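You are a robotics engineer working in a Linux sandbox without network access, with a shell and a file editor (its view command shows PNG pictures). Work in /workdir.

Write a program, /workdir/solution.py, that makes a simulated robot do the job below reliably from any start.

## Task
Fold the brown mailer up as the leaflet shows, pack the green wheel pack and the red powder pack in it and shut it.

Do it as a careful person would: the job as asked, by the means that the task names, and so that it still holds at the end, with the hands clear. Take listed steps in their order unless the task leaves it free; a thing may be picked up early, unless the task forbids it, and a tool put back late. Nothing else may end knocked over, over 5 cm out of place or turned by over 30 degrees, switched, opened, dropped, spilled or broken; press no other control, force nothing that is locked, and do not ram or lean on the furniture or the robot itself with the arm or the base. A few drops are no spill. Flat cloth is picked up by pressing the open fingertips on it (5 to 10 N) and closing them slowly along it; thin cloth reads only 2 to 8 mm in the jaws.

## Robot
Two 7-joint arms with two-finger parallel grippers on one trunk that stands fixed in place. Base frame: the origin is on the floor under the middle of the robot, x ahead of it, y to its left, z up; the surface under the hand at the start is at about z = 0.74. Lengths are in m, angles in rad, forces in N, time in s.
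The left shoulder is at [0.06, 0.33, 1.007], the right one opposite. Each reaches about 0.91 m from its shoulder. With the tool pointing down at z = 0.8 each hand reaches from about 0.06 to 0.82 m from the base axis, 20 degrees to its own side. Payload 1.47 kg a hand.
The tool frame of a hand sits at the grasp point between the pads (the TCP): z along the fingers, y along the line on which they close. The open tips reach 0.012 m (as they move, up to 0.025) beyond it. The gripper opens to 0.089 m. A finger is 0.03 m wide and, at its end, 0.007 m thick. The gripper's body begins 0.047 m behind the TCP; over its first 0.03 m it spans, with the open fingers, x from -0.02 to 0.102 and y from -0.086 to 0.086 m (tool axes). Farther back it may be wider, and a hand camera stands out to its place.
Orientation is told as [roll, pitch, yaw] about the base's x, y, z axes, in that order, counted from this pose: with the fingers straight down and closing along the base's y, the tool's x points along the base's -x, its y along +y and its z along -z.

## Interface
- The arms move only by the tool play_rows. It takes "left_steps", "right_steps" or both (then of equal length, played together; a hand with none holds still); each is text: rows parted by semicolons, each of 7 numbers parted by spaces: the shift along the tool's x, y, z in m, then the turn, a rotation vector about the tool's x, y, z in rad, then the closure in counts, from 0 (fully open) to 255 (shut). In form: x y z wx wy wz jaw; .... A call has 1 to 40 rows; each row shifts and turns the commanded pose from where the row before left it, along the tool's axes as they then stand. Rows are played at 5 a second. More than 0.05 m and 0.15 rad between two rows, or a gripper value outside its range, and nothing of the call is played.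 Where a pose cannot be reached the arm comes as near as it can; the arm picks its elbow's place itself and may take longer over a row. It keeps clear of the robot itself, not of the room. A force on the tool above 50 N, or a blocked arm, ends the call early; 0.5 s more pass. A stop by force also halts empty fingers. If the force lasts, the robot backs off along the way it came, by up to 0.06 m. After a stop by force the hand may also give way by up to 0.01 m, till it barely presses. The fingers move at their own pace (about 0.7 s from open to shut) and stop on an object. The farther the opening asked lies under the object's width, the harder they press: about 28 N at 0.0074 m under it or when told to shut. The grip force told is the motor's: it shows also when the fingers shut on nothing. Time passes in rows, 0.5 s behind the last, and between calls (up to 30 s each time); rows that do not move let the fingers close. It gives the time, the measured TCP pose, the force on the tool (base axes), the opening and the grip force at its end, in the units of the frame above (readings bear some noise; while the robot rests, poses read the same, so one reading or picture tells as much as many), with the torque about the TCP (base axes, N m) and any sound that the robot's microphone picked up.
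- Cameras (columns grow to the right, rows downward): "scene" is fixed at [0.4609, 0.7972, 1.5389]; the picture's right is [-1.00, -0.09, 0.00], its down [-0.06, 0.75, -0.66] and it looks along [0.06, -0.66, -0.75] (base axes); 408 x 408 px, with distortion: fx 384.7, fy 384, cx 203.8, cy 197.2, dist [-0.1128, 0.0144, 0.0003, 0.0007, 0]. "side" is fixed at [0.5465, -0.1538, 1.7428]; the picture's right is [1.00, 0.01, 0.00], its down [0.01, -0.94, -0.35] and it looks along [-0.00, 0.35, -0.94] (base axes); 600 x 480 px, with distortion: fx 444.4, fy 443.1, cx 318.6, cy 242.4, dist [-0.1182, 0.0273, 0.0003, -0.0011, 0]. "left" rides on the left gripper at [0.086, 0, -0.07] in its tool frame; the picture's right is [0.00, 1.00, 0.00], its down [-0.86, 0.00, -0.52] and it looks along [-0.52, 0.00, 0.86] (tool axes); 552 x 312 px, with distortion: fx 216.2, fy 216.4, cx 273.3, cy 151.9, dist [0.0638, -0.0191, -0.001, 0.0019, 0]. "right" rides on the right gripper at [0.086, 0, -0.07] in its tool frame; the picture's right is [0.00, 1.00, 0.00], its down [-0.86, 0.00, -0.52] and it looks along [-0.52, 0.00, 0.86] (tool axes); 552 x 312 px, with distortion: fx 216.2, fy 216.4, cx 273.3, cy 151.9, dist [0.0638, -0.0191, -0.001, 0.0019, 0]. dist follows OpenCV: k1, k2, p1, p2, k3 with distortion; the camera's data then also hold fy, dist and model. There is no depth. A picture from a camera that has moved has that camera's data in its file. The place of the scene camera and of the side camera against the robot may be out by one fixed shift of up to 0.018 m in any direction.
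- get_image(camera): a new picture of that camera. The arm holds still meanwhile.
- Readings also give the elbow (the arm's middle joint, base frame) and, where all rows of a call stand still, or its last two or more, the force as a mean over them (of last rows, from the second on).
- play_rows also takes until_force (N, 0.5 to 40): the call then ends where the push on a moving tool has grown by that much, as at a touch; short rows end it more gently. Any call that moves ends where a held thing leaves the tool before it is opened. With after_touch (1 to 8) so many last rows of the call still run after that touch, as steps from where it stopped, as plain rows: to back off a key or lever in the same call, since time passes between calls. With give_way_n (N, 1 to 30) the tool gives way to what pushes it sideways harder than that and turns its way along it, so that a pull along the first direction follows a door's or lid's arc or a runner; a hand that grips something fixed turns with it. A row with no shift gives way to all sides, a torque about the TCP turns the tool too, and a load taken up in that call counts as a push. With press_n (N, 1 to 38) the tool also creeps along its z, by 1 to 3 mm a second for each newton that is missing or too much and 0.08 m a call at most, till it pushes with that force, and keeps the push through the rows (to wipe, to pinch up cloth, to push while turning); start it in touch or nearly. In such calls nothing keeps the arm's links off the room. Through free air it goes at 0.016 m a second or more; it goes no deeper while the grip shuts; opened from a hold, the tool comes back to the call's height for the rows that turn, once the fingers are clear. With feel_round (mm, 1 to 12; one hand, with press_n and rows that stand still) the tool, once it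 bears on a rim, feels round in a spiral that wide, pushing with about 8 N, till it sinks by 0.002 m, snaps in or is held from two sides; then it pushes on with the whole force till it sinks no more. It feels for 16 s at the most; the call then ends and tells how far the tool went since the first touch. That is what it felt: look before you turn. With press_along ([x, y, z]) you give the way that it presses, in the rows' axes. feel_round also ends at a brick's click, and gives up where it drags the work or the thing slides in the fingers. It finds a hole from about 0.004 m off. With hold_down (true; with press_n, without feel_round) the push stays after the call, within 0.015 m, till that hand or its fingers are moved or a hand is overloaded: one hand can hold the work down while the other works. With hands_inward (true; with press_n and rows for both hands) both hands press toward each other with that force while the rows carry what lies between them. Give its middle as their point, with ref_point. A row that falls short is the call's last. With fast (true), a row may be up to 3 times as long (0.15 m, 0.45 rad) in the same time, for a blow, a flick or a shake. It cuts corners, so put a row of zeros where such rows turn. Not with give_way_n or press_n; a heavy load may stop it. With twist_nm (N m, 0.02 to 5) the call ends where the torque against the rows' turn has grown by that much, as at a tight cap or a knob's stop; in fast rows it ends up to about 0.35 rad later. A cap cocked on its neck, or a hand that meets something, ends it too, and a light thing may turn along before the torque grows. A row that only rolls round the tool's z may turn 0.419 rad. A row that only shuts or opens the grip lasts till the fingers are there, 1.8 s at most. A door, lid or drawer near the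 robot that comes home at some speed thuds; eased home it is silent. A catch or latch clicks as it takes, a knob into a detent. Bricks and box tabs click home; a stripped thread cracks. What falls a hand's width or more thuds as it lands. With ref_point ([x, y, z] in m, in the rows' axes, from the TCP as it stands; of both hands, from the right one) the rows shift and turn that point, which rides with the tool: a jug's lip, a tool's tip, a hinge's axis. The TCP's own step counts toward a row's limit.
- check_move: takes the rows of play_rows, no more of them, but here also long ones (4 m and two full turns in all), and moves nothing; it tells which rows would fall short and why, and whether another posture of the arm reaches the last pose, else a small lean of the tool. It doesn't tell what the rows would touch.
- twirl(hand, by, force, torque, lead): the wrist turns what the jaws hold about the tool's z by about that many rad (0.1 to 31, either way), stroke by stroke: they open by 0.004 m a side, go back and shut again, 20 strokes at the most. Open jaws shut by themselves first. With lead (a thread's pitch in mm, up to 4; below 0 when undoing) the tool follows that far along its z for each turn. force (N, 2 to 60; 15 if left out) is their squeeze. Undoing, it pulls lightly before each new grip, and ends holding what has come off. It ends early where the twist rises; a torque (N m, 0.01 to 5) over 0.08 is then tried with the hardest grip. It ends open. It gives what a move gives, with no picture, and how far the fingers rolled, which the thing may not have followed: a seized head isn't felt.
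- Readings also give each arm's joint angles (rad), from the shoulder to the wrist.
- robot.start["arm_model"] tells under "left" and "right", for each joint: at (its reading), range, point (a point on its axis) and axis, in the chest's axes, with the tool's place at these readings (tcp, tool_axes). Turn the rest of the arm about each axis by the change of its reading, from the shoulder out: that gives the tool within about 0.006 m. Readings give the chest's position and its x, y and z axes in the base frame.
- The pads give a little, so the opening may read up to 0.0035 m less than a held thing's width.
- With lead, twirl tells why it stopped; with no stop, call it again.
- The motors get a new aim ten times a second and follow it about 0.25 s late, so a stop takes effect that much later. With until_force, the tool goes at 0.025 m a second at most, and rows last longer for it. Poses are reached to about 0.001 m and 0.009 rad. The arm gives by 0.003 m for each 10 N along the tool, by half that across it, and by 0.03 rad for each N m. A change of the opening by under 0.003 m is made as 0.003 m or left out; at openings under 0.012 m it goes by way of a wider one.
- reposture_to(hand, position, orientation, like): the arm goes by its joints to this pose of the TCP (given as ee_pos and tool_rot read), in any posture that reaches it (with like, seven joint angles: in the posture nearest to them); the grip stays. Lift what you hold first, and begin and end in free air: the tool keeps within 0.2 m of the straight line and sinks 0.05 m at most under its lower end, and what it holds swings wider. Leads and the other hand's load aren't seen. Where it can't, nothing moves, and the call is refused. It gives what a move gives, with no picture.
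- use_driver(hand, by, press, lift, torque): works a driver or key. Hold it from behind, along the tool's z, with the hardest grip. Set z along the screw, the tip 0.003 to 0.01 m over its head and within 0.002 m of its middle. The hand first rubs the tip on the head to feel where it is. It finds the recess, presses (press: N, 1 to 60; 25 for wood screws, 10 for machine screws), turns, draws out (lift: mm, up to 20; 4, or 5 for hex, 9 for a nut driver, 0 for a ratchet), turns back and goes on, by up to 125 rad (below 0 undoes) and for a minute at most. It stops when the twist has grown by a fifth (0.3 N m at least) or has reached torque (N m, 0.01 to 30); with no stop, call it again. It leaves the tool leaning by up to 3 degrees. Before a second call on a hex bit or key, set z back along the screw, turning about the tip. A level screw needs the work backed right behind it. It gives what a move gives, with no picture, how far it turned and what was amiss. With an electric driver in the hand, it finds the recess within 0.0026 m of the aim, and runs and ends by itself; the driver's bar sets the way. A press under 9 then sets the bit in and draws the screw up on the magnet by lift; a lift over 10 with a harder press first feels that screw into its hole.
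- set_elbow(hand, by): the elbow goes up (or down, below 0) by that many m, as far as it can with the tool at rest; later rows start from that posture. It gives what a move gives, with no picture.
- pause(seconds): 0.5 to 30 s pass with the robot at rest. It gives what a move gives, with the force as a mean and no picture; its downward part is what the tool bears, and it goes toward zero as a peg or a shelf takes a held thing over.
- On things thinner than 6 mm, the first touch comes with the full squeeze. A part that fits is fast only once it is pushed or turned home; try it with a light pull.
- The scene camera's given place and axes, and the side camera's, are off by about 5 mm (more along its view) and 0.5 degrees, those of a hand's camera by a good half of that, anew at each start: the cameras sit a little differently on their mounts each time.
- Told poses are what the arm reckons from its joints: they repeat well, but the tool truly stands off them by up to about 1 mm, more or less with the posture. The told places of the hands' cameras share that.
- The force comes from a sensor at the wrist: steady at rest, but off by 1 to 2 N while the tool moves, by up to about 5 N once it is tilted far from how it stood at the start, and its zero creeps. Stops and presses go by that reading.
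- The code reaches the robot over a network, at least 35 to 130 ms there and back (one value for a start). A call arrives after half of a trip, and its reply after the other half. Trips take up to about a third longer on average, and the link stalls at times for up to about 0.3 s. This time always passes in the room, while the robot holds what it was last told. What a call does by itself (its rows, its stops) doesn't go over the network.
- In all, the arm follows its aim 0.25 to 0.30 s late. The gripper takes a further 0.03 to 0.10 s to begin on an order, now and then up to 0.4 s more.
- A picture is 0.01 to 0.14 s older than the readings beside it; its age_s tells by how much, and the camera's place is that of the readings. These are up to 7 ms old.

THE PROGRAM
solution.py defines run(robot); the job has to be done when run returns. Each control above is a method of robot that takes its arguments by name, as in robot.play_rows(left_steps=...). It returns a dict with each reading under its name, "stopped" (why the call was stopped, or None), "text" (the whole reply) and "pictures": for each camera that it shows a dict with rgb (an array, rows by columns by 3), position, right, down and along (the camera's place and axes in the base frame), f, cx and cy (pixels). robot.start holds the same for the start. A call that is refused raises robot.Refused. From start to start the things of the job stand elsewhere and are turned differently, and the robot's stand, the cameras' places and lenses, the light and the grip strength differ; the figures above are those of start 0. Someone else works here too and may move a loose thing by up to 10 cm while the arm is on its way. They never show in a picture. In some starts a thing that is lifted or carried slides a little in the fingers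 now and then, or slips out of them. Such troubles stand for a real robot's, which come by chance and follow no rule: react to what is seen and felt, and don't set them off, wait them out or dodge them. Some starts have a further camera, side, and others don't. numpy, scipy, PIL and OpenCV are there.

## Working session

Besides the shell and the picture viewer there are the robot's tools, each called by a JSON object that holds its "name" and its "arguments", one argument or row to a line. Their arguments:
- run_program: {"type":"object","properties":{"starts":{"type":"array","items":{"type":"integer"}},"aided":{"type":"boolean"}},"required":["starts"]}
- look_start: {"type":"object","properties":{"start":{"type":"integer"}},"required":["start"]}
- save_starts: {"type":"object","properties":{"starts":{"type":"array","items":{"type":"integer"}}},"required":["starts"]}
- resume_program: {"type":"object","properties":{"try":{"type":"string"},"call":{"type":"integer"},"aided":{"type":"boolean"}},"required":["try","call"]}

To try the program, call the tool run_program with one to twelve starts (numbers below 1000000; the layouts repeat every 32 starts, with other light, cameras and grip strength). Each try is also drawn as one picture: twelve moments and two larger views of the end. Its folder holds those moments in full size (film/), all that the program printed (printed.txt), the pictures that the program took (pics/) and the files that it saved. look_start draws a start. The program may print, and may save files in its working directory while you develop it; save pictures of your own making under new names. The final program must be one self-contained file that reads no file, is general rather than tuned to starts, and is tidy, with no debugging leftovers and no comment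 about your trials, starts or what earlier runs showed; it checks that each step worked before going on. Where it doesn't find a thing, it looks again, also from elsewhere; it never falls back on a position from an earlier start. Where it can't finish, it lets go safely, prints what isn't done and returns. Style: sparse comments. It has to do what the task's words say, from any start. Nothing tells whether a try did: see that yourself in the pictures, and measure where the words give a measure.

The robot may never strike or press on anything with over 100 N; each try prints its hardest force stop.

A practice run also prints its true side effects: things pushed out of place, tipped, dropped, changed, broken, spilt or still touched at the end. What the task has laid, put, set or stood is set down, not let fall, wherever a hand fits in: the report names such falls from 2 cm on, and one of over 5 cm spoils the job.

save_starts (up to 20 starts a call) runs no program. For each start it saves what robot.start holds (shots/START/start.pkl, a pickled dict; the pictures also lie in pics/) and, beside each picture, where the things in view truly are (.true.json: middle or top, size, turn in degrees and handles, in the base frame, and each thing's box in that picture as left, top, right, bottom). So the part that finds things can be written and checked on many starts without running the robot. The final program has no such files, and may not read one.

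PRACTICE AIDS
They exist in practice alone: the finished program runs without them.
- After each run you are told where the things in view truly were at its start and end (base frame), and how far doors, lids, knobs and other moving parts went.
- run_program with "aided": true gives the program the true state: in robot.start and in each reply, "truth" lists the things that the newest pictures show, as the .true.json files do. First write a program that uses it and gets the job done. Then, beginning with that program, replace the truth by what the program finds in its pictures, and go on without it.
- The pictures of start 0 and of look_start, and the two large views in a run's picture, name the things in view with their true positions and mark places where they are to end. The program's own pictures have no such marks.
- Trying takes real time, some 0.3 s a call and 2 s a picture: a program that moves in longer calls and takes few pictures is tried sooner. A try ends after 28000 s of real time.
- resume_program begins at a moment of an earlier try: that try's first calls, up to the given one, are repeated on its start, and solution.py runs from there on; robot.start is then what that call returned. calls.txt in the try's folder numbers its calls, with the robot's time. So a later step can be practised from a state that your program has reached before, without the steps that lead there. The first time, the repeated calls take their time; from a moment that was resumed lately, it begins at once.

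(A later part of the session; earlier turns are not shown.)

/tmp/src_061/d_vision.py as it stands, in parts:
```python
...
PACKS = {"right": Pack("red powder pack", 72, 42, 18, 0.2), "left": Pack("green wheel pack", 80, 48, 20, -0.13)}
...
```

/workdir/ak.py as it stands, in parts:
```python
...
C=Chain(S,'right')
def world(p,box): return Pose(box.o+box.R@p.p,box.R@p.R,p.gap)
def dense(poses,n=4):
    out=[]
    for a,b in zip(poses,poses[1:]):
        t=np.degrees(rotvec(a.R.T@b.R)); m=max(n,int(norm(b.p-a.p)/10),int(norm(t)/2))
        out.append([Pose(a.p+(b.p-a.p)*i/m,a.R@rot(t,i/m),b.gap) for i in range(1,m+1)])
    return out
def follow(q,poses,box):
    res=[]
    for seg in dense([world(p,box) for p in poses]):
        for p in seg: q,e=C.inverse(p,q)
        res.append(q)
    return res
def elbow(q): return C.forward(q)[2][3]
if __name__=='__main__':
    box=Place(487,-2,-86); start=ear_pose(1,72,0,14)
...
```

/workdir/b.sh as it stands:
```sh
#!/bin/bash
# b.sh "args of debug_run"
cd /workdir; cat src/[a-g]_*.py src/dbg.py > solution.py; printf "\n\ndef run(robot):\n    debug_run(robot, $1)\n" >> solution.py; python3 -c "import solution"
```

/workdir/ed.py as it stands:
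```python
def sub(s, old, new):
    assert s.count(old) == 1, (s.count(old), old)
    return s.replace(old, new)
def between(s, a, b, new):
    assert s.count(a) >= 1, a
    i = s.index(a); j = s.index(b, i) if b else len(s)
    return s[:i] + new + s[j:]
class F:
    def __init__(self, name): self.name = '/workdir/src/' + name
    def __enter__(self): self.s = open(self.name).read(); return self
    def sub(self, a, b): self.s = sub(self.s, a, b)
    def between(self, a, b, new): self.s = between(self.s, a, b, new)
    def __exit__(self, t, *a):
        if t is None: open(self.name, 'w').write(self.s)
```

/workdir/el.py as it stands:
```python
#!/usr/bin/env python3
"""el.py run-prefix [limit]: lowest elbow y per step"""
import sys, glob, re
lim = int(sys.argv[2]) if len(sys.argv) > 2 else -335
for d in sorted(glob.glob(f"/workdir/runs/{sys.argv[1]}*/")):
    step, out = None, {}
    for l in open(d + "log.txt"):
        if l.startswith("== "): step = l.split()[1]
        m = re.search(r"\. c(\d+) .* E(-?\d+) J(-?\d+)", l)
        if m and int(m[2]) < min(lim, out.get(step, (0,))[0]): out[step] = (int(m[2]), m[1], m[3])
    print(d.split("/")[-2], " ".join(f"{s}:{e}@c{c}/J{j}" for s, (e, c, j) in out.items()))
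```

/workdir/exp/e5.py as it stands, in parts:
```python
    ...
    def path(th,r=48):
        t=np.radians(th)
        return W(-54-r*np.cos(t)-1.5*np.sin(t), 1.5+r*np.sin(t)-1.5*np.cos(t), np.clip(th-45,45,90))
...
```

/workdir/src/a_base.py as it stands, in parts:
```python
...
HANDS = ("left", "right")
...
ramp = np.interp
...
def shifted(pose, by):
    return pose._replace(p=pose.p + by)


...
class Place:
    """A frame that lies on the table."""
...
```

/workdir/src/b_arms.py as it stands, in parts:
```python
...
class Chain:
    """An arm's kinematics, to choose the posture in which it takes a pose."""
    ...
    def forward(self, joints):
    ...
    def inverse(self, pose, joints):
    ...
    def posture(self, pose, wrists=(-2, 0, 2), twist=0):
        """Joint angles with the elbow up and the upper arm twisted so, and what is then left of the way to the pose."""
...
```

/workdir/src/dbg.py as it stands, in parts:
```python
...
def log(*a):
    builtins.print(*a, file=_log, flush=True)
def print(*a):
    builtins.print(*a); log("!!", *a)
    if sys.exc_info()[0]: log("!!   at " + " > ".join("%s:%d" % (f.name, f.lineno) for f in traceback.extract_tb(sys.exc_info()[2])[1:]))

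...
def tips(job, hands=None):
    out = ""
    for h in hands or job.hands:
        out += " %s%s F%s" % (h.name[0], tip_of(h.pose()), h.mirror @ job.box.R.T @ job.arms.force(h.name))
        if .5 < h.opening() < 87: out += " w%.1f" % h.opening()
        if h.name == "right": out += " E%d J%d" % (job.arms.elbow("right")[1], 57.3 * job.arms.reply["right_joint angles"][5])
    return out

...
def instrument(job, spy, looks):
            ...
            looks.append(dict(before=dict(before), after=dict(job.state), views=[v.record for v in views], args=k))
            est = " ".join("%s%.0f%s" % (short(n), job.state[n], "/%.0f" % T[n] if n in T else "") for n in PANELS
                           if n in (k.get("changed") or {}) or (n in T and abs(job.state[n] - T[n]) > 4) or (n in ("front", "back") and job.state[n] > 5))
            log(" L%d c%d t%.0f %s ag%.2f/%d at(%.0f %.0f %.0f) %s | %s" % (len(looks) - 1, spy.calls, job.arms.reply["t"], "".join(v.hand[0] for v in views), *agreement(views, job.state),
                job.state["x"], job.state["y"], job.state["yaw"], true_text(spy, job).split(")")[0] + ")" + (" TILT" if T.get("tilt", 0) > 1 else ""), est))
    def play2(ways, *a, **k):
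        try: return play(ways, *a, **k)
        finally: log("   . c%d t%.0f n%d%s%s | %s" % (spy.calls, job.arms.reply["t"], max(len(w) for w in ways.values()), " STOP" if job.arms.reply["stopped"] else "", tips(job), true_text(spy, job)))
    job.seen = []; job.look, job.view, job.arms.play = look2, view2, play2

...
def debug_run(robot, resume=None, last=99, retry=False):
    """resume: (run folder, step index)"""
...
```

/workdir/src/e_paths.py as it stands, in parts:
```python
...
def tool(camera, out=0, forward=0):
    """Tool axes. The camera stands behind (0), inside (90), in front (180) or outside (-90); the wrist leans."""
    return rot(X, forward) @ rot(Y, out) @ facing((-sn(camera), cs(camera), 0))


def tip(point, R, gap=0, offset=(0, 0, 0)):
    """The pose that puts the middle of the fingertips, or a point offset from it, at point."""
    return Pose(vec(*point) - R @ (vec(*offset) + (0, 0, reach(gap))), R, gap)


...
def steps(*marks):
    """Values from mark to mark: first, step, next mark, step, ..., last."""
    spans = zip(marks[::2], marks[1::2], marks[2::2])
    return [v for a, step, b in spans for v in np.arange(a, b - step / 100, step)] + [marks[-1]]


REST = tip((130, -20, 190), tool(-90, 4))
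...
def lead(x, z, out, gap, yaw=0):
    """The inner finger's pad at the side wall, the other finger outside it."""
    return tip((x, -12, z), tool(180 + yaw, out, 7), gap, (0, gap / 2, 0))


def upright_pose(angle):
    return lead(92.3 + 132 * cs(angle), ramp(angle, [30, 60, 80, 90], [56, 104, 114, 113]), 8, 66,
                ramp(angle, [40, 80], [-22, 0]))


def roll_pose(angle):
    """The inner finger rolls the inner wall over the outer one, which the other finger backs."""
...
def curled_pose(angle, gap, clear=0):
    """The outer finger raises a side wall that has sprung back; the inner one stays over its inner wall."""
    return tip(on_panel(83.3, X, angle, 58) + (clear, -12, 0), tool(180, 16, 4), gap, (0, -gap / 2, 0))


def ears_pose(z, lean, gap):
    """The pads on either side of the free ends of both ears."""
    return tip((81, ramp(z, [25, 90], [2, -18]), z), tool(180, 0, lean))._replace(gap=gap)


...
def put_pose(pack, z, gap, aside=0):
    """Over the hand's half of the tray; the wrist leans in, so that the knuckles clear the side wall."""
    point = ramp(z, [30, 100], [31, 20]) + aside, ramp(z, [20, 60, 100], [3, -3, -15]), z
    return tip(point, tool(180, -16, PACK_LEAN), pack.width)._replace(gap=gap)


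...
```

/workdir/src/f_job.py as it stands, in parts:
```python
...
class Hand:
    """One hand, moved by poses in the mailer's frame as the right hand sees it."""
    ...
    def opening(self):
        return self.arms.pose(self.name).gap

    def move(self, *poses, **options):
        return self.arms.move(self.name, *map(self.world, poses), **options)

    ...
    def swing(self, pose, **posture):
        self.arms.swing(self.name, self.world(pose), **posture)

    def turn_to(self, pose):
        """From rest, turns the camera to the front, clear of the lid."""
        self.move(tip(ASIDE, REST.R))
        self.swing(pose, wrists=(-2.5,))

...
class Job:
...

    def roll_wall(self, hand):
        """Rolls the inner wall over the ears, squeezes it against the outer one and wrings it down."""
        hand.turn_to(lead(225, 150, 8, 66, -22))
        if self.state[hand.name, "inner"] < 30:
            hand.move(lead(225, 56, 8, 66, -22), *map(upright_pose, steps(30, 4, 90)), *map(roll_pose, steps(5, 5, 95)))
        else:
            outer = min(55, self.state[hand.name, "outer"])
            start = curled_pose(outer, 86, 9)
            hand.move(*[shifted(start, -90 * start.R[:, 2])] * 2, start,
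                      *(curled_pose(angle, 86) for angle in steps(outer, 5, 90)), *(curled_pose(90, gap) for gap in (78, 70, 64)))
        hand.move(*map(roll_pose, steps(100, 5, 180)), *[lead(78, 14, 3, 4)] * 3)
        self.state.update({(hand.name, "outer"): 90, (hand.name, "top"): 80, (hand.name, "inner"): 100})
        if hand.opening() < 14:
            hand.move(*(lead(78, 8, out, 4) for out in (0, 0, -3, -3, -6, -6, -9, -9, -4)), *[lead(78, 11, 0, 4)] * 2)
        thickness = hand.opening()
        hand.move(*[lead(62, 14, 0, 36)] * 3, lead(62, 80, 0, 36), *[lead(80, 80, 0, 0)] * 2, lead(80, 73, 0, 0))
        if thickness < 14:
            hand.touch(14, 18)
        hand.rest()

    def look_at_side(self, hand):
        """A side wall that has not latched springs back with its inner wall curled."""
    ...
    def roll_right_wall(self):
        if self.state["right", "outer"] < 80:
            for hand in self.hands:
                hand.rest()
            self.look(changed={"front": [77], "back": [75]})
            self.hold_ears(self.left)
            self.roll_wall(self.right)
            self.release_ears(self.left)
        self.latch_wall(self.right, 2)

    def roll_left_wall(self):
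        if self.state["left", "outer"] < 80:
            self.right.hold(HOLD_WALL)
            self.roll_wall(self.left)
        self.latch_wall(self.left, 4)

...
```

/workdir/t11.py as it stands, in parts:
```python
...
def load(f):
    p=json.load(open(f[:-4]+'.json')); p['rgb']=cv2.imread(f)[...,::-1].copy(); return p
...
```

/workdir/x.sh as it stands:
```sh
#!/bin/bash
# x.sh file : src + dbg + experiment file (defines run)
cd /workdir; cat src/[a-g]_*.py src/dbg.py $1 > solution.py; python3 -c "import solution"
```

{"name": "resume_program", "arguments": {
  "try": "066_start2",
  "call": 187,
  "aided": true
}}

```text
start 2: the program ran to its end; ended at 515 s after 34 calls; force stops 0; side effects: ml box left front ear is still touched; ml box left back ear is still touched; picture: runs/075_start2/film.png
truly, at the start (base frame, m): brown mailer middle [0.525, 0.081, 0.741], turned 49.0 degrees; green wheel pack middle [0.592, 0.399, 0.75], turned -137.0 degrees; brown mailer inside top [0.522, 0.084, 0.743], turned 49.0 degrees; red powder pack middle [0.566, -0.211, 0.749], turned -56.0 degrees; brown mailer left inner wall middle [0.404, -0.058, 0.741], turned to 0.0 degrees (shut 90.0, open 0.0); brown mailer left wall top middle [0.426, -0.032, 0.741], turned to 0.0 degrees (shut 90.0, open 0.0); brown mailer left front ear middle [0.52, -0.053, 0.741], turned to -0.0 degrees (shut 90.0, open 0.0); brown mailer left outer wall middle [0.449, -0.006, 0.741], turned to -0.0 degrees (shut 90.0, open 0.0); brown mailer left back ear middle [0.393, 0.058, 0.741], turned to 0.0 degrees (shut 90.0, open 0.0); brown mailer front wall middle [0.589, 0.025, 0.741], turned to 0.0 degrees (shut 90.0, open 0.0); brown mailer lid middle [0.397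, 0.193, 0.741], turned to -0.0 degrees (shut 90.0, open 0.0); brown mailer right lid wing middle [0.46, 0.264, 0.741], turned to 0.0 degrees (shut 90.0, open 0.0); brown mailer back wall middle [0.461, 0.137, 0.741], turned to -0.0 degrees (shut 90.0, open 0.0); brown mailer tuck flap middle [0.337, 0.245, 0.741], turned to -0.0 degrees (shut 90.0, open 0.0); brown mailer right back ear middle [0.53, 0.214, 0.741], turned to 0.0 degrees (shut 90.0, open 0.0); brown mailer left lid wing middle [0.335, 0.121, 0.741], turned to 0.0 degrees (shut 90.0, open 0.0)
truly, at the end (base frame, m): brown mailer middle [0.492, 0.005, 0.742], turned -87.0 degrees; green wheel pack middle [0.592, 0.399, 0.75], turned -137.0 degrees; brown mailer inside top [0.496, 0.006, 0.743], turned -87.0 degrees; red powder pack middle [0.592, -0.303, 0.749], turned -56.0 degrees; brown mailer left front ear middle [0.457, 0.083, 0.772], turned to 89.8 degrees (shut 90.0, open 0.0); brown mailer left back ear middle [0.518, 0.087, 0.772], turned to 89.8 degrees (shut 90.0, open 0.0); brown mailer left outer wall middle [0.485, 0.12, 0.742], turned to 0.5 degrees (shut 90.0, open 0.0); brown mailer left wall top middle [0.483, 0.155, 0.742], turned to -0.4 degrees (shut 90.0, open 0.0); brown mailer front wall middle [0.438, 0.002, 0.773], turned to 89.7 degrees (shut 90.0, open 0.0); brown mailer back wall middle [0.546, 0.009, 0.773], turned to 88.8 degrees (shut 90.0, open 0.0); brown mailer left lid wing middle [0.542, 0.104, 0.857], turned to 0.0 degrees (shut 90.0, open 0.0); brown mailer left inner wall middle [0.481, 0.189, 0.742], turned to 0.3 degrees (shut 90.0, open 0.0); brown mailer lid middle [0.548, 0.009, 0.857], turned to 0.2 degrees (shut 90.0, open 0.0); brown mailer right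 front ear middle [0.467, -0.078, 0.772], turned to 86.5 degrees (shut 90.0, open 0.0); brown mailer right back ear middle [0.528, -0.074, 0.772], turned to 85.4 degrees (shut 90.0, open 0.0); brown mailer right wall top middle [0.5, -0.119, 0.793], turned to 36.5 degrees (shut 90.0, open 0.0)
truly, parts that move: brown mailer left inner wall turns from 90 (shut) to 0 (open) degrees: 0 at the start, 0 to 0.4 on the way, 0.3 at the end; brown mailer left wall top turns from 90 (shut) to 0 (open) degrees: 0 at the start, -0.4 to 0 on the way, -0.4 at the end; brown mailer left front ear turns from 90 (shut) to 0 (open) degrees: -0 at the start, -0 to 91.5 on the way, 89.8 at the end; brown mailer left outer wall turns from 90 (shut) to 0 (open) degrees: -0 at the start, -0 to 0.6 on the way, 0.5 at the end; brown mailer left back ear turns from 90 (shut) to 0 (open) degrees: 0 at the start, 0 to 91.5 on the way, 89.8 at the end; brown mailer front wall turns from 90 (shut) to 0 (open) degrees: 0 at the start, 0 to 89.7 on the way, 89.7 at the end; brown mailer lid turns from 90 (shut) to 0 (open) degrees: -0 at the start, -0 to 0.2 on the way, 0.2 at the end; brown mailer right lid wing turns from 90 (shut) to 0 (open) degrees: 0 at the start, 0 to 1.3 on the way, 1.2 at the end
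```

```bash
cd /workdir && grep -E '^T|>>|END' runs/075_start2/log.txt | cut -c1-190; ./el.py 075
```

```text
  >> c191 ['stopped in row 33 (right hand): the held thing left the tool; the commanded pose is now the measured one']
T 165 c192 l[78.5  0.4 10. ] F[-0.1 -0.4 -0.1] w3.3 r[ 74.5 -12.   13.7] F[0.7 0.4 0.5] w28.4 E-246 J29 | F80.1 B86.0 ro89.9 rt68.3 ri95.2
T trouble the right outer stands at 51 degrees
  >> c220 ['the right forearm leant on something, up to 36 N', 'stopped in row 1 (right hand): the arm was blocked (forearm on something outside); the commanded pose is now the measured one'
== END c221 t515 FAIL 8 experiment: the arm was stopped (stopped in row 1 (right hand): the arm was blocked (forearm on something outside); the commanded pose is now the measured one) | e(0.
075_start2 8:-421@c220/J43
```

```bash
cd /workdir && grep -v '^  File\|^    ' runs/075_start2/log.txt | sed -E 's/(lfe|lbe|rfe|rbe)[0-9\/]+ ?//g; s/e\([^)]*\) //' | cut -c1-170 | sed -n '4,8p;24,34p'; tail -4 runs/075_start2/calls.txt; cat t20.py | head -40
```

```text
  >> c191 ['stopped in row 33 (right hand): the held thing left the tool; the commanded pose is now the measured one']
   . c192 t460 n1 l[78.5  0.4 10. ] F[-0.1 -0.4 -0.1] w3.3 r[ 74.5 -12.   13.7] F[0.7 0.4 0.5] w28.4 E-246 J29 | F80 B86 ro90 rt68 ri95
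   . c192 t460 n33 l[78.5  0.4 10. ] F[-0.1 -0.4 -0.1] w3.3 r[ 74.5 -12.   13.7] F[0.7 0.4 0.5] w28.4 E-246 J29 | F80 B86 ro90 rt68 ri95
T 165 c192 l[78.5  0.4 10. ] F[-0.1 -0.4 -0.1] w3.3 r[ 74.5 -12.   13.7] F[0.7 0.4 0.5] w28.4 E-246 J29 | F80.1 B86.0 ro89.9 rt68.3 ri95.2
   . c193 t462 n4 l[78.9  0.5 10. ] F[-0.   0.4 -1.1] w3.3 r[ 79.5 -12.   83.7] F[ 0.4 -0.4  0. ] w70.0 E-291 J27 | F80 B86 ro51 rt37 ri51
   . c215 t504 n5 l[79.6  3.   5.9] F[-0.7  0.2  5.2] w3.3 r[133.1 -23.3 189.6] F[ 0.2 -0.1 -0.2] E-310 J58 | F90 B89 ri50
 L4 c216 t504 r ag0.70/73 at(492 5 -87) | F90/90 B88/89 ri63/50
   . c217 t506 n1 l[80.1  0.3  6.1] F[-1.2  0.8  1.3] w3.3 r[133.4 -25.3 189.6] F[ 0.3 -0.  -0.2] E-310 J58 | F90 B89 ri50
   . c218 t507 n1 l[80.4  0.2  6.1] F[-0.2 -0.2  3. ] w3.3 r[270.6 -20.4 169.7] F[-0.1 -0.1 -0.2] E-325 J56 | F90 B89 ro50 ri50
  >> c220 ['the right forearm leant on something, up to 36 N', 'stopped in row 1 (right hand): the arm was blocked (forearm on something outside); the commanded pose is n
   . c220 t515 n3 STOP l[80.7  0.1  5.9] F[-0.4 -0.   1. ] w2.9 r[256.8 -24.8 150.1] F[-0.  -0.4  0.1] w55.2 E-421 J43 | F90 B89 rt36 ri50

== END c221 t515 FAIL 8 experiment: the arm was stopped (stopped in row 1 (right hand): the arm was blocked (forearm on something outside); the commanded pose is now the 
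218 506.9 s play_rows
219 512.6 s reposture_to
220 514.6 s play_rows
221 514.7 s get_image
from ak import *
for box in (Place(486,-2,-87),Place(474,5,-92),Place(474,-6,-93),Place(500,-6,-85)):
  for tw in (-1.2,-1.4):
    start=ear_pose(1,75,0,14); entry=shifted(start,(60,0,110))
    P=[entry,shifted(start,(60,0,60)),start]+[ear_pose(1,75,a) for a in list(steps(0,6,144))+list(steps(134,-12,74))]
    P+=[shifted(start,(45,-10,40)),entry]
    q0,_=C.posture(world(P[0],box),twist=tw); Q=np.array([q0]+follow(q0,P,box)); E=np.array([elbow(q) for q in Q]); D=np.degrees(Q)
    qr,_=C.posture(world(REST,box)); S=[Q[-1]+(qr-Q[-1])*s for s in np.linspace(0,1,7)]
    print(tw,'J2',D[:,1].min().round(),D[:,1].argmin(),len(D),'J6',D[:,5].min().round(),'J4',D[:,3].max().round(),'E',E[:,1].min().round(),E[:,1].max().round(),'swing E',min(elbow(q)[1] for q in S).round(),[tuple(box.local(C.forward(q)[0]).round().astype(int).tolist()) for q in S][:4])
print(tip_of(start),tip_of(P[-3]),np.degrees(C.limits))
```

```bash
cd /workdir && cat > t23.py <<'EOF'
from ak import *
print(np.degrees(C.limits).T, C.points, np.round(C.axes,2))
for box in (Place(488,3,-87), Place(492,5,-87), Place(480,0,-90), Place(474,-6,-93), Place(500,6,-85)):
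  for x,z,lean in ((225,150,8),(225,150,0),(200,150,0),(225,120,8)):
    start=curled_pose(50,86,9)
    P=[lead(x,z,lean,66,-22), shifted(start,-90*start.R[:,2]), start]
    q,e=C.posture(world(P[0],box),wrists=(-2.5,))
    print(box.o[:2],x,z,lean,np.degrees(q),elbow(q),round(e,1),[ (elbow(k)[1].round(), np.degrees(k[1]).round()) for k in follow(q,P,box)])
EOF
python3 t23.py
```

```text
[[-175. -116. -175.   -3. -175.  -95. -175.]
 [ 175.  118.  175.  181.  175.  178.  175.]] [[  60. -330. 1007.]
 [  60. -330. 1007.]
 [  37. -342. 1299.]
 [  82. -316. 1304.]
 [ 383. -147. 1239.]
 [ 383. -147. 1239.]
 [ 450. -110. 1142.]] [[ 0.  0.  1.]
 [-0.  1.  0.]
 [-0. -0.  1.]
 [-0.  1. -0.]
 [ 1.  0. -0.]
 [-0.  1.  0.]
 [ 0.  0. -1.]]
[488.   3.] 225 150 8 [   7.   -9.   -0.  140.   11.   42. -162.] [  66. -329. 1305.] 0.0 [(np.float64(-311.0), np.float64(-1.0)), (np.float64(-303.0), np.float64(13.0))]
[488.   3.] 225 150 0 [  11.   -9.    0.  139.   -1.   43. -149.] [  64. -329. 1305.] 0.0 [(np.float64(-311.0), np.float64(-1.0)), (np.float64(-302.0), np.float64(13.0))]
[488.   3.] 200 150 0 [  14.   -9.    0.  139.   -2.   43. -145.] [  68. -328. 1305.] 0.0 [(np.float64(-311.0), np.float64(-1.0)), (np.float64(-302.0), np.float64(13.0))]
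[488.   3.] 225 120 8 [   8.   -6.   -0.  142.   13.   36. -164.] [  83. -327. 1304.] 0.0 [(np.float64(-311.0), np.float64(-1.0)), (np.float64(-303.0), np.float64(13.0))]
[492.   5.] 225 150 8 [   8.   -8.   -0.  139.   11.   42. -162.] [  70. -329. 1305.] 0.0 [(np.float64(-309.0), np.float64(0.0)), (np.float64(-301.0), np.float64(14.0))]
[492.   5.] 225 150 0 [  11.   -8.    0.  139.   -1.   43. -149.] [  68. -328. 1305.] 0.0 [(np.float64(-309.0), np.float64(0.0)), (np.float64(-300.0), np.float64(14.0))]
[492.   5.] 200 150 0 [  14.   -8.    0.  138.   -2.   43. -145.] [  72. -327. 1305.] 0.0 [(np.float64(-309.0), np.float64(0.0)), (np.float64(-300.0), np.float64(14.0))]
[492.   5.] 225 120 8 [   8.   -5.   -0.  141.   13.   36. -163.] [  87. -326. 1304.] 0.0 [(np.float64(-309.0), np.float64(0.0)), (np.float64(-301.0), np.float64(14.0))]
[480.   0.] 225 150 8 [   8.  -14.   -0.  145.   11.   41. -158.] [  43. -332. 1304.] 0.0 [(np.float64(-315.0), np.float64(-4.0)), (np.float64(-293.0), np.float64(11.0))]
[480.   0.] 225 150 0 [  11.  -13.    0.  143.   -2.   43. -145.] [  43. -333. 1304.] 0.0 [(np.float64(-316.0), np.float64(-4.0)), (np.float64(-293.0), np.float64(11.0))]
[480.   0.] 200 150 0 [  15.  -12.    0.  142.   -3.   43. -141.] [  49. -333. 1305.] 0.0 [(np.float64(-316.0), np.float64(-4.0)), (np.float64(-293.0), np.float64(11.0))]
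[480.   0.] 225 120 8 [   8.  -10.   -0.  147.   12.   36. -160.] [  61. -330. 1305.] 0.0 [(np.float64(-315.0), np.float64(-4.0)), (np.float64(-293.0), np.float64(11.0))]
[474.  -6.] 225 150 8 [   8.  -18.   -0.  149.   10.   41. -155.] [  21. -336. 1302.] 0.0 [(np.float64(-320.0), np.float64(-6.0)), (np.float64(-289.0), np.float64(8.0))]
[474.  -6.] 225 150 0 [  11.  -17.    0.  147.   -2.   44. -142.] [  23. -337. 1302.] 0.0 [(np.float64(-322.0), np.float64(-6.0)), (np.float64(-287.0), np.float64(8.0))]
[474.  -6.] 200 150 0 [  15.  -16.    0.  146.   -3.   44. -138.] [  31. -338. 1303.] 0.0 [(np.float64(-323.0), np.float64(-6.0)), (np.float64(-287.0), np.float64(8.0))]
[474.  -6.] 225 120 8 [   8.  -14.   -0.  151.   11.   35. -156.] [  40. -333. 1304.] 0.0 [(np.float64(-320.0), np.float64(-6.0)), (np.float64(-289.0), np.float64(8.0))]
[500.   6.] 225 150 8 [   7.   -5.   -0.  136.   12.   42. -164.] [  87. -327. 1304.] 0.0 [(np.float64(-308.0), np.float64(2.0)), (np.float64(-312.0), np.float64(17.0))]
[500.   6.] 225 150 0 [  10.   -5.    0.  135.   -1.   43. -152.] [  84. -325. 1304.] 0.0 [(np.float64(-307.0), np.float64(2.0)), (np.float64(-311.0), np.float64(17.0))]
[500.   6.] 200 150 0 [  14.   -5.    0.  135.   -2.   43. -148.] [  87. -323. 1304.] 0.0 [(np.float64(-307.0), np.float64(2.0)), (np.float64(-311.0), np.float64(17.0))]
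[500.   6.] 225 120 8 [   7.   -2.   -0.  138.   13.   37. -166.] [ 103. -324. 1302.] 0.0 [(np.float64(-308.0), np.float64(2.0)), (np.float64(-313.0), np.float64(17.0))]
```

```bash
cd /workdir && cat > t23.py <<'EOF'
from ak import *
for box in (Place(492,5,-87), Place(480,0,-90), Place(474,-6,-93), Place(490,0,-83)):
    start=curled_pose(50,86,9); e=lead(225,150,8,66,-22)
    for P in ([e, shifted(start,-90*start.R[:,2]), start, curled_pose(90,86), roll_pose(100)],
              [e, lead(225,56,8,66,-22)]+[upright_pose(a) for a in (30,45,60,75,90)]+[roll_pose(a) for a in (30,60,100,130,155,180)]+[lead(78,8,-12,4), lead(62,80,0,36), lead(80,170,0,0)]):
        q,_=C.posture(world(P[0],box),wrists=(-2.5,))
        print(box.o[:2],box.yaw,' '.join('%d/%d/%d'%(elbow(k)[1],np.degrees(k[5]),np.degrees(k[6])) for k in [q]+follow(q,P,box)))
EOF
python3 t23.py
```

```text
[492.   5.] -87 -328/41/-161 -309/40/-175 -300/25/-174 -289/26/-166 -282/25/-154
[492.   5.] -87 -328/41/-161 -318/24/-168 -315/24/-164 -315/28/-162 -314/32/-165 -310/33/-168 -303/33/-165 -298/33/-162 -289/30/-159 -275/25/-156 -259/28/-143 -241/33/-133 -264/23/-147 -229/37/-129 -275/35/-145 -296/50/-147
[480.   0.] -90 -332/41/-158 -314/38/-173 -293/23/-175 -283/25/-166 -278/23/-152
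[480.   0.] -90 -332/41/-158 -321/23/-164 -318/22/-161 -319/27/-158 -319/31/-161 -314/32/-164 -308/32/-161 -302/32/-159 -293/29/-155 -279/23/-152 -264/27/-138 -246/33/-128 -268/21/-142 -235/37/-124 -281/35/-141 -303/49/-143
[474.  -6.] -93 -335/41/-155 -319/37/-169 -288/22/-174 -279/24/-165 -275/22/-150
[474.  -6.] -93 -335/41/-155 -324/22/-161 -321/21/-158 -323/26/-155 -323/30/-157 -318/31/-160 -311/31/-158 -306/31/-155 -296/28/-151 -282/22/-148 -268/27/-134 -251/33/-124 -271/21/-138 -240/38/-121 -285/34/-137 -307/49/-140
[490.   0.] -83 -327/42/-167 -309/42/-175 -331/25/-170 -318/27/-162 -306/25/-152
[490.   0.] -83 -327/42/-167 -318/26/-173 -315/26/-170 -315/29/-168 -314/33/-170 -309/34/-173 -303/34/-171 -298/34/-168 -290/31/-165 -277/25/-162 -261/27/-148 -243/32/-138 -266/22/-153 -231/35/-133 -277/35/-151 -297/49/-153
```

```bash
cd /workdir && cat > t24.py <<'EOF'
from ak import *
import ak
class J: pass
def run(name, box, P, **post):
    C = Chain(S, name); ak.C = C; j = J(); j.arms = None; j.box = box; h = Hand(j, name)
    W = [h.world(p) for p in P]; q, e = C.posture(W[0], **post); Q = [q]
    for seg in dense(W):
        for p in seg: q, e = C.inverse(p, q)
        Q.append(q)
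    D = np.degrees(Q); E = np.array([C.forward(q)[2][3] for q in Q])
    return "J7 %d..%d J6>%d J2 %d..%d J4<%d |E|<%d" % (D[:,6].min(), D[:,6].max(), D[:,5].min(), D[:,1].min(), D[:,1].max(), D[:,3].max(), abs(E[:,1]).max())
if __name__ == "__main__":
  for yaw in (-84, -90, -96):
    box = Place(485, 0, yaw); e = lead(225,150,8,66,-22)
    roll = [e, lead(225,56,8,66,-22)]+[upright_pose(a) for a in (30,45,60,75,90)]+[roll_pose(a) for a in (30,60,100,130,155,180)]+[lead(78,8,-12,4), lead(62,80,0,36), lead(80,170,0,0)]
    ears = [shifted(ears_pose(150, 21, 0), 140 * X), ears_pose(90, 21, 30), ears_pose(20,21,0), ears_pose(6,9,0), ears_pose(90,9,0)]
    for name in HANDS:
        pack = PACKS[name]; put = [put_pose(pack, 100, 0, 260), put_pose(pack, 105, 0), put_pose(pack, 10, 0)]
        print(yaw, name, "roll", run(name, box, roll, wrists=(-2.5,)), "| put", run(name, box, put, wrists=(-2.5,)), *(["| ears", run(name, box, ears, wrists=(-2.5,))] if name == "left" else []))
EOF
python3 t24.py; python3 -c "
import pickle,numpy as np
S=pickle.load(open('/workdir/runs/062_start2/job0.pkl','rb'))['start']
for h in ('left','right'): print(h,S['arm_model'][h]['at'],S['arm_model'][h]['range'][6],S[h+'_tool_rot'])"
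```

```text
-84 left roll J7 -155..-119 J6>20 J2 -18..22 J4<154 |E|<337 | put J7 -127..-100 J6>38 J2 -10..29 J4<150 |E|<330 | ears J7 -140..-93 J6>18 J2 -22..20 J4<155 |E|<349
-84 right roll J7 -172..-131 J6>22 J2 -6..22 J4<142 |E|<328 | put J7 -142..-108 J6>31 J2 -2..27 J4<143 |E|<321
-90 left roll J7 -164..-125 J6>22 J2 -12..22 J4<148 |E|<332 | put J7 -135..-104 J6>34 J2 -6..28 J4<146 |E|<325 | ears J7 -152..-100 J6>15 J2 -18..21 J4<152 |E|<341
-90 right roll J7 -165..-125 J6>22 J2 -12..22 J4<148 |E|<331 | put J7 -135..-104 J6>34 J2 -6..28 J4<147 |E|<325
-96 left roll J7 -172..-131 J6>22 J2 -6..22 J4<142 |E|<328 | put J7 -142..-108 J6>31 J2 -2..27 J4<143 |E|<322 | ears J7 -164..-110 J6>11 J2 -13..22 J4<148 |E|<335
-96 right roll J7 -155..-119 J6>20 J2 -18..22 J4<154 |E|<336 | put J7 -128..-100 J6>38 J2 -10..29 J4<150 |E|<329
left [0.66026, -0.36652, -0.26861, 2.12529, -0.09739, 1.372, -2.71364] [-3.05433, 3.05433] [0.0, 0.0, 0.0]
right [0.48468, -0.08919, 0.02862, 2.06891, 0.00279, 1.16029, -2.62881] [-3.05433, 3.05433] [0.0, -0.001, 0.0]
```

```bash
cd /workdir && cat > /tmp/e.py <<'EOF'
import sys; sys.path.insert(0, "/workdir")
from ed import F
with F('dbg.py') as f:
    f.sub('''out += " E%d J%d" % (job.arms.elbow("right")[1], 57.3 * job.arms.reply["right_joint angles"][5])''',
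          '''out += " E%d J%d/%d" % (job.arms.elbow("right")[1], *57.3 * np.array(job.arms.reply["right_joint angles"][5:7]))''')
    f.sub('''    job.seen = []; job.look''', '''    swing = job.arms.swing
    def swing2(hand, *a, **k):
        try: return swing(hand, *a, **k)
        finally:
            if hand == "right": log("   . c%d t%.0f swing%s" % (spy.calls, job.arms.reply["t"], tips(job, [job.right])))
    job.arms.swing = swing2
    job.seen = []; job.look''')
with F('e_paths.py') as f:
    f.sub("tool(180, 16, 4), gap", "tool(180 + ramp(angle, [50, 90], [-20, -8]), 16, 4), gap")
EOF
python3 /tmp/e.py
cat > exp/x26.py <<'EOF'

def run(robot):
    def body(job):
        L, R = job.hands
        job.state.update(x=487, y=0, yaw=-90)
        L.swing(tip((250, -20, 220), REST.R)); R.swing(REST)
        for yaw, kind in ((-87, "curl"), (-83, "curl"), (-86, "n"), (-82, "n"), (-79, "n")):
            job.state.update(yaw=yaw); log("T ----", yaw, kind)
            try:
                R.turn_to(lead(225, 150, 8, 66, -22))
                if kind == "n":
                    R.move(lead(225, 56, 8, 66, -22), *map(upright_pose, steps(30, 4, 90)), *map(roll_pose, steps(5, 5, 95)))
                else:
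                    start = curled_pose(50, 86, 9)
                    R.move(*[shifted(start, -90 * start.R[:, 2])] * 2, start, *(curled_pose(angle, 86) for angle in steps(50, 5, 90)), *(curled_pose(90, gap) for gap in (78, 70, 64)))
                    R.move(*map(roll_pose, steps(100, 10, 130)))
            except Trouble as t: log("T trouble", t)
            R.swing(REST)
    Job.plan = lambda job: [("experiment", lambda: body(job), None)]
    debug_run(robot)
EOF
./x.sh exp/x26.py
```

```text
(no output)
```

{"name": "run_program", "arguments": {
  "starts": [0],
  "aided": true
}}

```text
start 0: the program ran to its end; ended at 113 s after 24 calls; force stops 0; side effects: none; picture: runs/076_start0/film.png
truly, at the start (base frame, m): brown mailer middle [0.514, 0.22, 0.741], turned -53.0 degrees; green wheel pack middle [0.508, 0.493, 0.75], turned 175.0 degrees; brown mailer inside top [0.517, 0.222, 0.743], turned -53.0 degrees; red powder pack middle [0.479, -0.151, 0.749], turned -91.0 degrees; brown mailer left inner wall middle [0.404, 0.367, 0.741], turned to 0.0 degrees (shut 90.0, open 0.0); brown mailer left wall top middle [0.425, 0.34, 0.741], turned to 0.0 degrees (shut 90.0, open 0.0); brown mailer left outer wall middle [0.445, 0.312, 0.741], turned to -0.0 degrees (shut 90.0, open 0.0); brown mailer left back ear middle [0.52, 0.353, 0.741], turned to 0.0 degrees (shut 90.0, open 0.0); brown mailer left lid wing middle [0.593, 0.397, 0.741], turned to 0.0 degrees (shut 90.0, open 0.0); brown mailer left front ear middle [0.384, 0.253, 0.741], turned to -0.0 degrees (shut 90.0, open 0.0); brown mailer back wall middle [0.583, 0.271, 0.741], turned to -0.0 degrees (shut 90.0, open 0.0); brown mailer lid middle [0.65, 0.321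, 0.741], turned to -0.0 degrees (shut 90.0, open 0.0); brown mailer front wall middle [0.445, 0.169, 0.741], turned to 0.0 degrees (shut 90.0, open 0.0); brown mailer tuck flap middle [0.714, 0.368, 0.741], turned to -0.0 degrees (shut 90.0, open 0.0); brown mailer right front ear middle [0.508, 0.086, 0.741], turned to -0.0 degrees (shut 90.0, open 0.0); brown mailer right back ear middle [0.643, 0.186, 0.741], turned to 0.0 degrees (shut 90.0, open 0.0)
truly, at the end (base frame, m): brown mailer middle [0.514, 0.22, 0.741], turned -53.0 degrees; green wheel pack middle [0.508, 0.493, 0.75], turned 175.0 degrees; brown mailer inside top [0.517, 0.222, 0.743], turned -53.0 degrees; red powder pack middle [0.479, -0.151, 0.749], turned -91.0 degrees; brown mailer left outer wall middle [0.445, 0.312, 0.741], turned to -0.0 degrees (shut 90.0, open 0.0); brown mailer left front ear middle [0.384, 0.253, 0.741], turned to -0.0 degrees (shut 90.0, open 0.0); brown mailer front wall middle [0.445, 0.169, 0.741], turned to 0.0 degrees (shut 90.0, open 0.0); brown mailer left wall top middle [0.425, 0.34, 0.741], turned to 0.0 degrees (shut 90.0, open 0.0); brown mailer left back ear middle [0.52, 0.353, 0.741], turned to 0.0 degrees (shut 90.0, open 0.0); brown mailer back wall middle [0.583, 0.271, 0.741], turned to -0.0 degrees (shut 90.0, open 0.0); brown mailer left inner wall middle [0.404, 0.367, 0.741], turned to 0.0 degrees (shut 90.0, open 0.0); brown mailer right outer wall middle [0.582, 0.127, 0.741], turned to -0.0 degrees (shut 90.0, open 0.0); brown mailer right front ear middle [0.508, 0.086, 0.741], turned to -0.0 degrees (shut 90.0, open 0.0); brown mailer right back ear middle [0.643, 0.186, 0.741], turned to 0.0 degrees (shut 90.0, open 0.0); brown mailer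 left lid wing middle [0.593, 0.397, 0.741], turned to 0.0 degrees (shut 90.0, open 0.0); brown mailer lid middle [0.65, 0.321, 0.741], turned to -0.0 degrees (shut 90.0, open 0.0)
truly, parts that move: brown mailer left inner wall turns from 90 (shut) to 0 (open) degrees: 0 at the start, 0 to 0 on the way, 0 at the end; brown mailer left wall top turns from 90 (shut) to 0 (open) degrees: 0 at the start, 0 to 0 on the way, 0 at the end; brown mailer left outer wall turns from 90 (shut) to 0 (open) degrees: -0 at the start, -0 to -0 on the way, -0 at the end; brown mailer left back ear turns from 90 (shut) to 0 (open) degrees: 0 at the start, 0 to 0 on the way, 0 at the end; brown mailer left lid wing turns from 90 (shut) to 0 (open) degrees: 0 at the start, 0 to 0 on the way, 0 at the end; brown mailer left front ear turns from 90 (shut) to 0 (open) degrees: -0 at the start, -0 to -0 on the way, -0 at the end; brown mailer back wall turns from 90 (shut) to 0 (open) degrees: -0 at the start, -0 to -0 on the way, -0 at the end; brown mailer lid turns from 90 (shut) to 0 (open) degrees: -0 at the start, -0 to -0 on the way, -0 at the end
```

```bash
cd /workdir && sed -E 's/ l\[[^]]*\] F\[[^]]*\]//; s/\|.*//' runs/076_start0/log.txt | cut -c1-150
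```

```text
== 0 experiment c0 t0 g[508. 493.  10.] y175 r[ 479. -151.    9.] y-91
   . c2 t8 swing r[131.4 -20.  201.8] F[-0.3  0.1  0.3] E-312 J58/111
T ---- -87 curl
   . c3 t9 n1 r[270.  -20.5 169.7] F[-0.2  0.1 -0.1] E-329 J56/90 
   . c4 t15 swing r[254.5 -23.5 139.8] F[-0.1  0.1 -0.1] E-331 J42/-162
   . c5 t20 n15 r[54.4 -8.4 68.6] F[-0.1  0.3 -0.2] w64.0 E-283 J28/-164 
   . c6 t22 n4 r[ 63.9 -11.2  35.2] F[0.2 0.3 0. ] w56.1 E-258 J28/-144 
   . c7 t27 swing r[130.4 -19.7 193.1] F[-0.1  0.1 -0.1] w56.1 E-315 J58/109
T ---- -83 curl
   . c8 t29 n1 r[270.1 -20.1 170.3] F[-0.1  0.1  0.1] E-330 J57/86 
   . c9 t35 swing r[254.4 -23.4 139.6] F[0.  0.3 0.1] E-328 J42/-167
   . c10 t39 n15 r[54.4 -8.4 68.5] F[-0.4  0.   0.1] w64.0 E-283 J29/-168 
   . c11 t41 n4 r[ 63.7 -11.8  35.1] F[ 0.2 -0.   0. ] w55.1 E-259 J27/-149 
   . c12 t47 swing r[130.5 -19.9 192.8] F[0.  0.1 0. ] w55.1 E-310 J59/104
T ---- -86 n
   . c13 t48 n1 r[270.  -20.2 169.4] F[ 0.1  0.2 -0.1] E-335 J56/90 
   . c14 t54 swing r[254.6 -23.3 139.6] F[ 0.1 -0.  -0.2] E-330 J42/-163
   . c15 t63 n36 r[ 57.4 -11.1  62.5] F[0.1 0.1 0.2] w66.3 E-278 J25/-158 
   . c16 t69 swing r[130.1 -19.9 194.2] F[-0.1  0.1 -0.1] w66.3 E-313 J58/107
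T ---- -82 n
   . c17 t70 n1 r[270.4 -19.5 170.3] F[-0.2  0.  -0.1] E-326 J57/85 
   . c18 t76 swing r[254.4 -22.7 139.6] F[0.1 0.2 0.2] E-328 J42/-168
   . c19 t85 n36 r[ 57.7 -11.1  62.8] F[0.1 0.3 0.3] w66.0 E-284 J26/-162 
   . c20 t91 swing r[130.3 -19.5 194.1] F[-0.   0.4  0.2] w66.0 E-309 J59/102
T ---- -79 n
   . c21 t93 n1 r[269.8 -20.6 170.1] F[-0.  -0.1 -0.4] E-324 J57/81 
   . c22 t98 swing r[254.6 -23.5 139.8] F[ 0.   0.1 -0.1] E-326 J44/-171
   . c23 t107 n36 r[ 56.7 -11.6  62.6] F[0.3 0.4 0.2] w66.0 E-317 J27/-154 
   . c24 t113 swing r[130.2 -20.4 194.4] F[ 0.3 -0.1 -0.2] w66.0 E-308 J59/99
== END c24 t113 done 
```

```bash
cd /workdir; ./x.sh exp/x25.py
```

```text
(no output)
```

{"name": "resume_program", "arguments": {
  "try": "066_start2",
  "call": 187,
  "aided": true
}}

```text
start 2: the program ran to its end; ended at 544 s after 50 calls; force stops 0; side effects: ml box left front ear is still touched; ml box left back ear is still touched; picture: runs/077_start2/film.png
truly, at the start (base frame, m): brown mailer middle [0.525, 0.081, 0.741], turned 49.0 degrees; green wheel pack middle [0.592, 0.399, 0.75], turned -137.0 degrees; brown mailer inside top [0.522, 0.084, 0.743], turned 49.0 degrees; red powder pack middle [0.566, -0.211, 0.749], turned -56.0 degrees; brown mailer left inner wall middle [0.404, -0.058, 0.741], turned to 0.0 degrees (shut 90.0, open 0.0); brown mailer left wall top middle [0.426, -0.032, 0.741], turned to 0.0 degrees (shut 90.0, open 0.0); brown mailer left front ear middle [0.52, -0.053, 0.741], turned to -0.0 degrees (shut 90.0, open 0.0); brown mailer left outer wall middle [0.449, -0.006, 0.741], turned to -0.0 degrees (shut 90.0, open 0.0); brown mailer left back ear middle [0.393, 0.058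, 0.741], turned to 0.0 degrees (shut 90.0, open 0.0); brown mailer front wall middle [0.589, 0.025, 0.741], turned to 0.0 degrees (shut 90.0, open 0.0); brown mailer lid middle [0.397, 0.193, 0.741], turned to -0.0 degrees (shut 90.0, open 0.0); brown mailer right lid wing middle [0.46, 0.264, 0.741], turned to 0.0 degrees (shut 90.0, open 0.0); brown mailer back wall middle [0.461, 0.137, 0.741], turned to -0.0 degrees (shut 90.0, open 0.0); brown mailer tuck flap middle [0.337, 0.245, 0.741], turned to -0.0 degrees (shut 90.0, open 0.0); brown mailer right back ear middle [0.53, 0.214, 0.741], turned to 0.0 degrees (shut 90.0, open 0.0); brown mailer left lid wing middle [0.335, 0.121, 0.741], turned to 0.0 degrees (shut 90.0, open 0.0)
truly, at the end (base frame, m): brown mailer middle [0.492, 0.005, 0.742], turned -87.0 degrees; green wheel pack middle [0.592, 0.399, 0.75], turned -137.0 degrees; brown mailer inside top [0.496, 0.005, 0.743], turned -87.0 degrees; red powder pack middle [0.592, -0.303, 0.749], turned -56.0 degrees; brown mailer left front ear middle [0.458, 0.083, 0.772], turned to 90.1 degrees (shut 90.0, open 0.0); brown mailer left back ear middle [0.519, 0.086, 0.772], turned to 90.1 degrees (shut 90.0, open 0.0); brown mailer left outer wall middle [0.487, 0.12, 0.742], turned to 0.5 degrees (shut 90.0, open 0.0); brown mailer left wall top middle [0.485, 0.155, 0.742], turned to -0.4 degrees (shut 90.0, open 0.0); brown mailer front wall middle [0.438, 0.002, 0.773], turned to 89.6 degrees (shut 90.0, open 0.0); brown mailer back wall middle [0.547, 0.008, 0.773], turned to 88.8 degrees (shut 90.0, open 0.0); brown mailer left lid wing middle [0.544, 0.103, 0.857], turned to 0.0 degrees (shut 90.0, open 0.0); brown mailer left inner wall middle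 [0.483, 0.189, 0.742], turned to 0.3 degrees (shut 90.0, open 0.0); brown mailer right lid wing middle [0.553, -0.087, 0.857], turned to 1.2 degrees (shut 90.0, open 0.0); brown mailer lid middle [0.549, 0.008, 0.857], turned to 0.3 degrees (shut 90.0, open 0.0); brown mailer tuck flap middle [0.55, 0.008, 0.937], turned to 0.2 degrees (shut 90.0, open 0.0); brown mailer right inner wall middle [0.496, -0.071, 0.775], turned to 100.3 degrees (shut 90.0, open 0.0)
truly, parts that move: brown mailer left inner wall turns from 90 (shut) to 0 (open) degrees: 0 at the start, 0 to 0.4 on the way, 0.3 at the end; brown mailer left wall top turns from 90 (shut) to 0 (open) degrees: 0 at the start, -0.4 to 0 on the way, -0.4 at the end; brown mailer left front ear turns from 90 (shut) to 0 (open) degrees: -0 at the start, -0 to 91.5 on the way, 90.1 at the end; brown mailer left outer wall turns from 90 (shut) to 0 (open) degrees: -0 at the start, -0 to 0.6 on the way, 0.5 at the end; brown mailer left back ear turns from 90 (shut) to 0 (open) degrees: 0 at the start, 0 to 91.5 on the way, 90.1 at the end; brown mailer front wall turns from 90 (shut) to 0 (open) degrees: 0 at the start, 0 to 89.6 on the way, 89.6 at the end; brown mailer lid turns from 90 (shut) to 0 (open) degrees: -0 at the start, -0 to 0.3 on the way, 0.3 at the end; brown mailer right lid wing turns from 90 (shut) to 0 (open) degrees: 0 at the start, 0 to 1.3 on the way, 1.2 at the end
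```

```bash
cd /workdir && grep -E '^T|>>|END' runs/077_start2/log.txt | cut -c1-190; ./el.py 077
```

```text
  >> c191 ['stopped in row 33 (right hand): the held thing left the tool; the commanded pose is now the measured one']
T 165 c192 l[78.6  1.  10. ] F[ 0.4  0.5 -0.1] w3.3 r[ 74.8 -11.9  13.7] F[ 1.1  0.1 -0.3] w29.7 E-249 J29/-136 | F80.1 B86.0 ro89.1 rt67.6 ri95.8
T trouble the right outer stands at 50 degrees
T start c220 l[79.6 -1.2  6.4] F[ 0.2 -0.9  3. ] w2.9 r[91.9  1.2 56.8] F[ 0.3 -0.4  0.1] w86.0 E-285 J27/-158 | F89.1 B88.3 ro50.0 rt36.1 ri50.8
T up c221 l[79.9 -1.2  6.4] F[0.6 0.6 1.3] w3.3 r[44.3 -6.9 71.3] F[ 1.3  0.  -0.2] w86.0 E-278 J27/-161 | F89.1 B88.3 ro90.3 rt35.9 ri50.6
T narrow c222 l[80.3 -0.9  6.5] F[ 1.7 -0.4  2.8] w3.3 r[54.6 -7.7 68.4] F[ 1.3 -0.2 -0.4] w64.9 E-283 J28/-163 | F89.2 B88.3 ro89.1 rt35.9 ri50.6
T 155 c223 l[79.6 -1.3  6.4] F[-0.6 -0.2  1.4] w3.3 r[ 71.6 -12.3  17.9] F[ 0.4 -0.8  1. ] w39.2 E-239 J33/-134 | F89.3 B88.4 ro88.6 rt65.6 ri90.0
T sq c224 l[79.1 -1.4  6.9] F[-0.8 -0.7  2.3] w3.3 r[ 80.7 -12.   13.6] F[-0.6 -0.2 -0.1] w9.9 E-259 J23/-146 | F89.3 B88.5 ro90.0 rt68.0 ri112.0
T lean0 c225 l[80.  -0.8  6.3] F[0.6 1.7 0.6] w3.3 r[ 80.  -10.6  13.4] F[ 3.1 -4.  10.7] w9.2 E-257 J25/-143 | F89.4 B88.5 ro90.0 rt69.5 ri110.6
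T lean-3 c226 l[80.  -0.8  6.3] F[0.9 1.4 1.1] w3.3 r[ 80.1 -10.3  13.4] F[ 4.2 -3.   9.6] w9.9 E-248 J26/-141 | F89.4 B88.6 ro90.4 rt70.2 ri109.8
T lean-6 c227 l[80.5 -0.9  6.1] F[1.6 2.  1.6] w3.3 r[80.1 -9.7 13. ] F[ 5.  -3.   7.7] w11.7 E-243 J29/-139 | F89.4 B88.6 ro90.4 rt72.9 ri107.2
T lean-9 c228 l[80.7 -0.9  6. ] F[1.8 2.1 1.4] w3.3 r[80.4 -9.8 12.8] F[ 6.4 -2.3  8.1] w13.2 E-238 J31/-136 | F89.5 B88.6 ro90.4 rt77.5 ri102.8
  >> c229 ['heard: click, click']
T lean-12 c229 l[80.8 -0.8  6. ] F[2.3 1.5 1.4] w3.3 r[81.1 -9.8 12.9] F[ 7.  -2.6  8.8] w15.2 E-232 J34/-133 | F89.5 B88.6 ro90.4 rt79.7 ri100.6
T lean-15 c230 l[81.6 -0.7  6.2] F[3.5 2.6 1.9] w3.3 r[81.  -9.7 13.2] F[ 7.2 -3.3  8.8] w17.2 E-225 J37/-130 | F89.5 B88.6 ro90.4 rt80.2 ri100.2
T back c231 l[79.7 -1.4  6.1] F[ 0.7 -0.6  1.2] w3.3 r[ 79.8 -11.7  11.3] F[2.3 0.5 0. ] w9.2 E-253 J24/-144 | F89.5 B88.7 ro89.7 rt80.1 ri100.2
T open c232 l[79.5 -1.   6.1] F[-0.2 -0.   2. ] w3.3 r[ 80.  -11.5  14.4] F[ 0.5 -0.2 -0.1] w35.6 E-254 J25/-144 | F89.5 B88.7 ro89.6 rt78.9 ri100.3
== END c237 t544 done | e(-0.1 1.3 -0.1) F90 B89 lfe90 lbe90 ri100 g[-388.4  117.9   10. ] y-50 r[312.7  82.4   9. ] y31
077_start2 
```

```bash
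cd /workdir && cat > /tmp/e.py <<'EOF'
import sys; sys.path.insert(0, "/workdir")
from ed import F
with F('f_job.py') as f:
    f.sub('''    def roll_wall(self, hand):''', '''    def roll_wall(self, hand, clicks):''')
    f.sub('''        if hand.opening() < 14:
            hand.move(*(lead(78, 8, out, 4) for out in (0, 0, -3, -3, -6, -6, -9, -9, -4)), *[lead(78, 11, 0, 4)] * 2)
        thickness = hand.opening()
''', '''        thickness = hand.opening()
        if thickness < 14:
            for out in (-3, -7, -10, -13, -16):
                if self.arms.clicks < clicks:
                    hand.move(lead(78, 8, out + 3, 4), *[lead(78, 8, out, 4)] * 2)
            hand.move(*[lead(78, 11, 0, 4)] * 2)
''')
    f.sub("self.roll_wall(self.right)", "self.roll_wall(self.right, 2)")
    f.sub("self.roll_wall(self.left)", "self.roll_wall(self.left, 4)")
EOF
python3 /tmp/e.py; ./b.sh 'retry=True'; python3 - <<'EOF'
import json,glob
EOF
```

```text
(no output)
```

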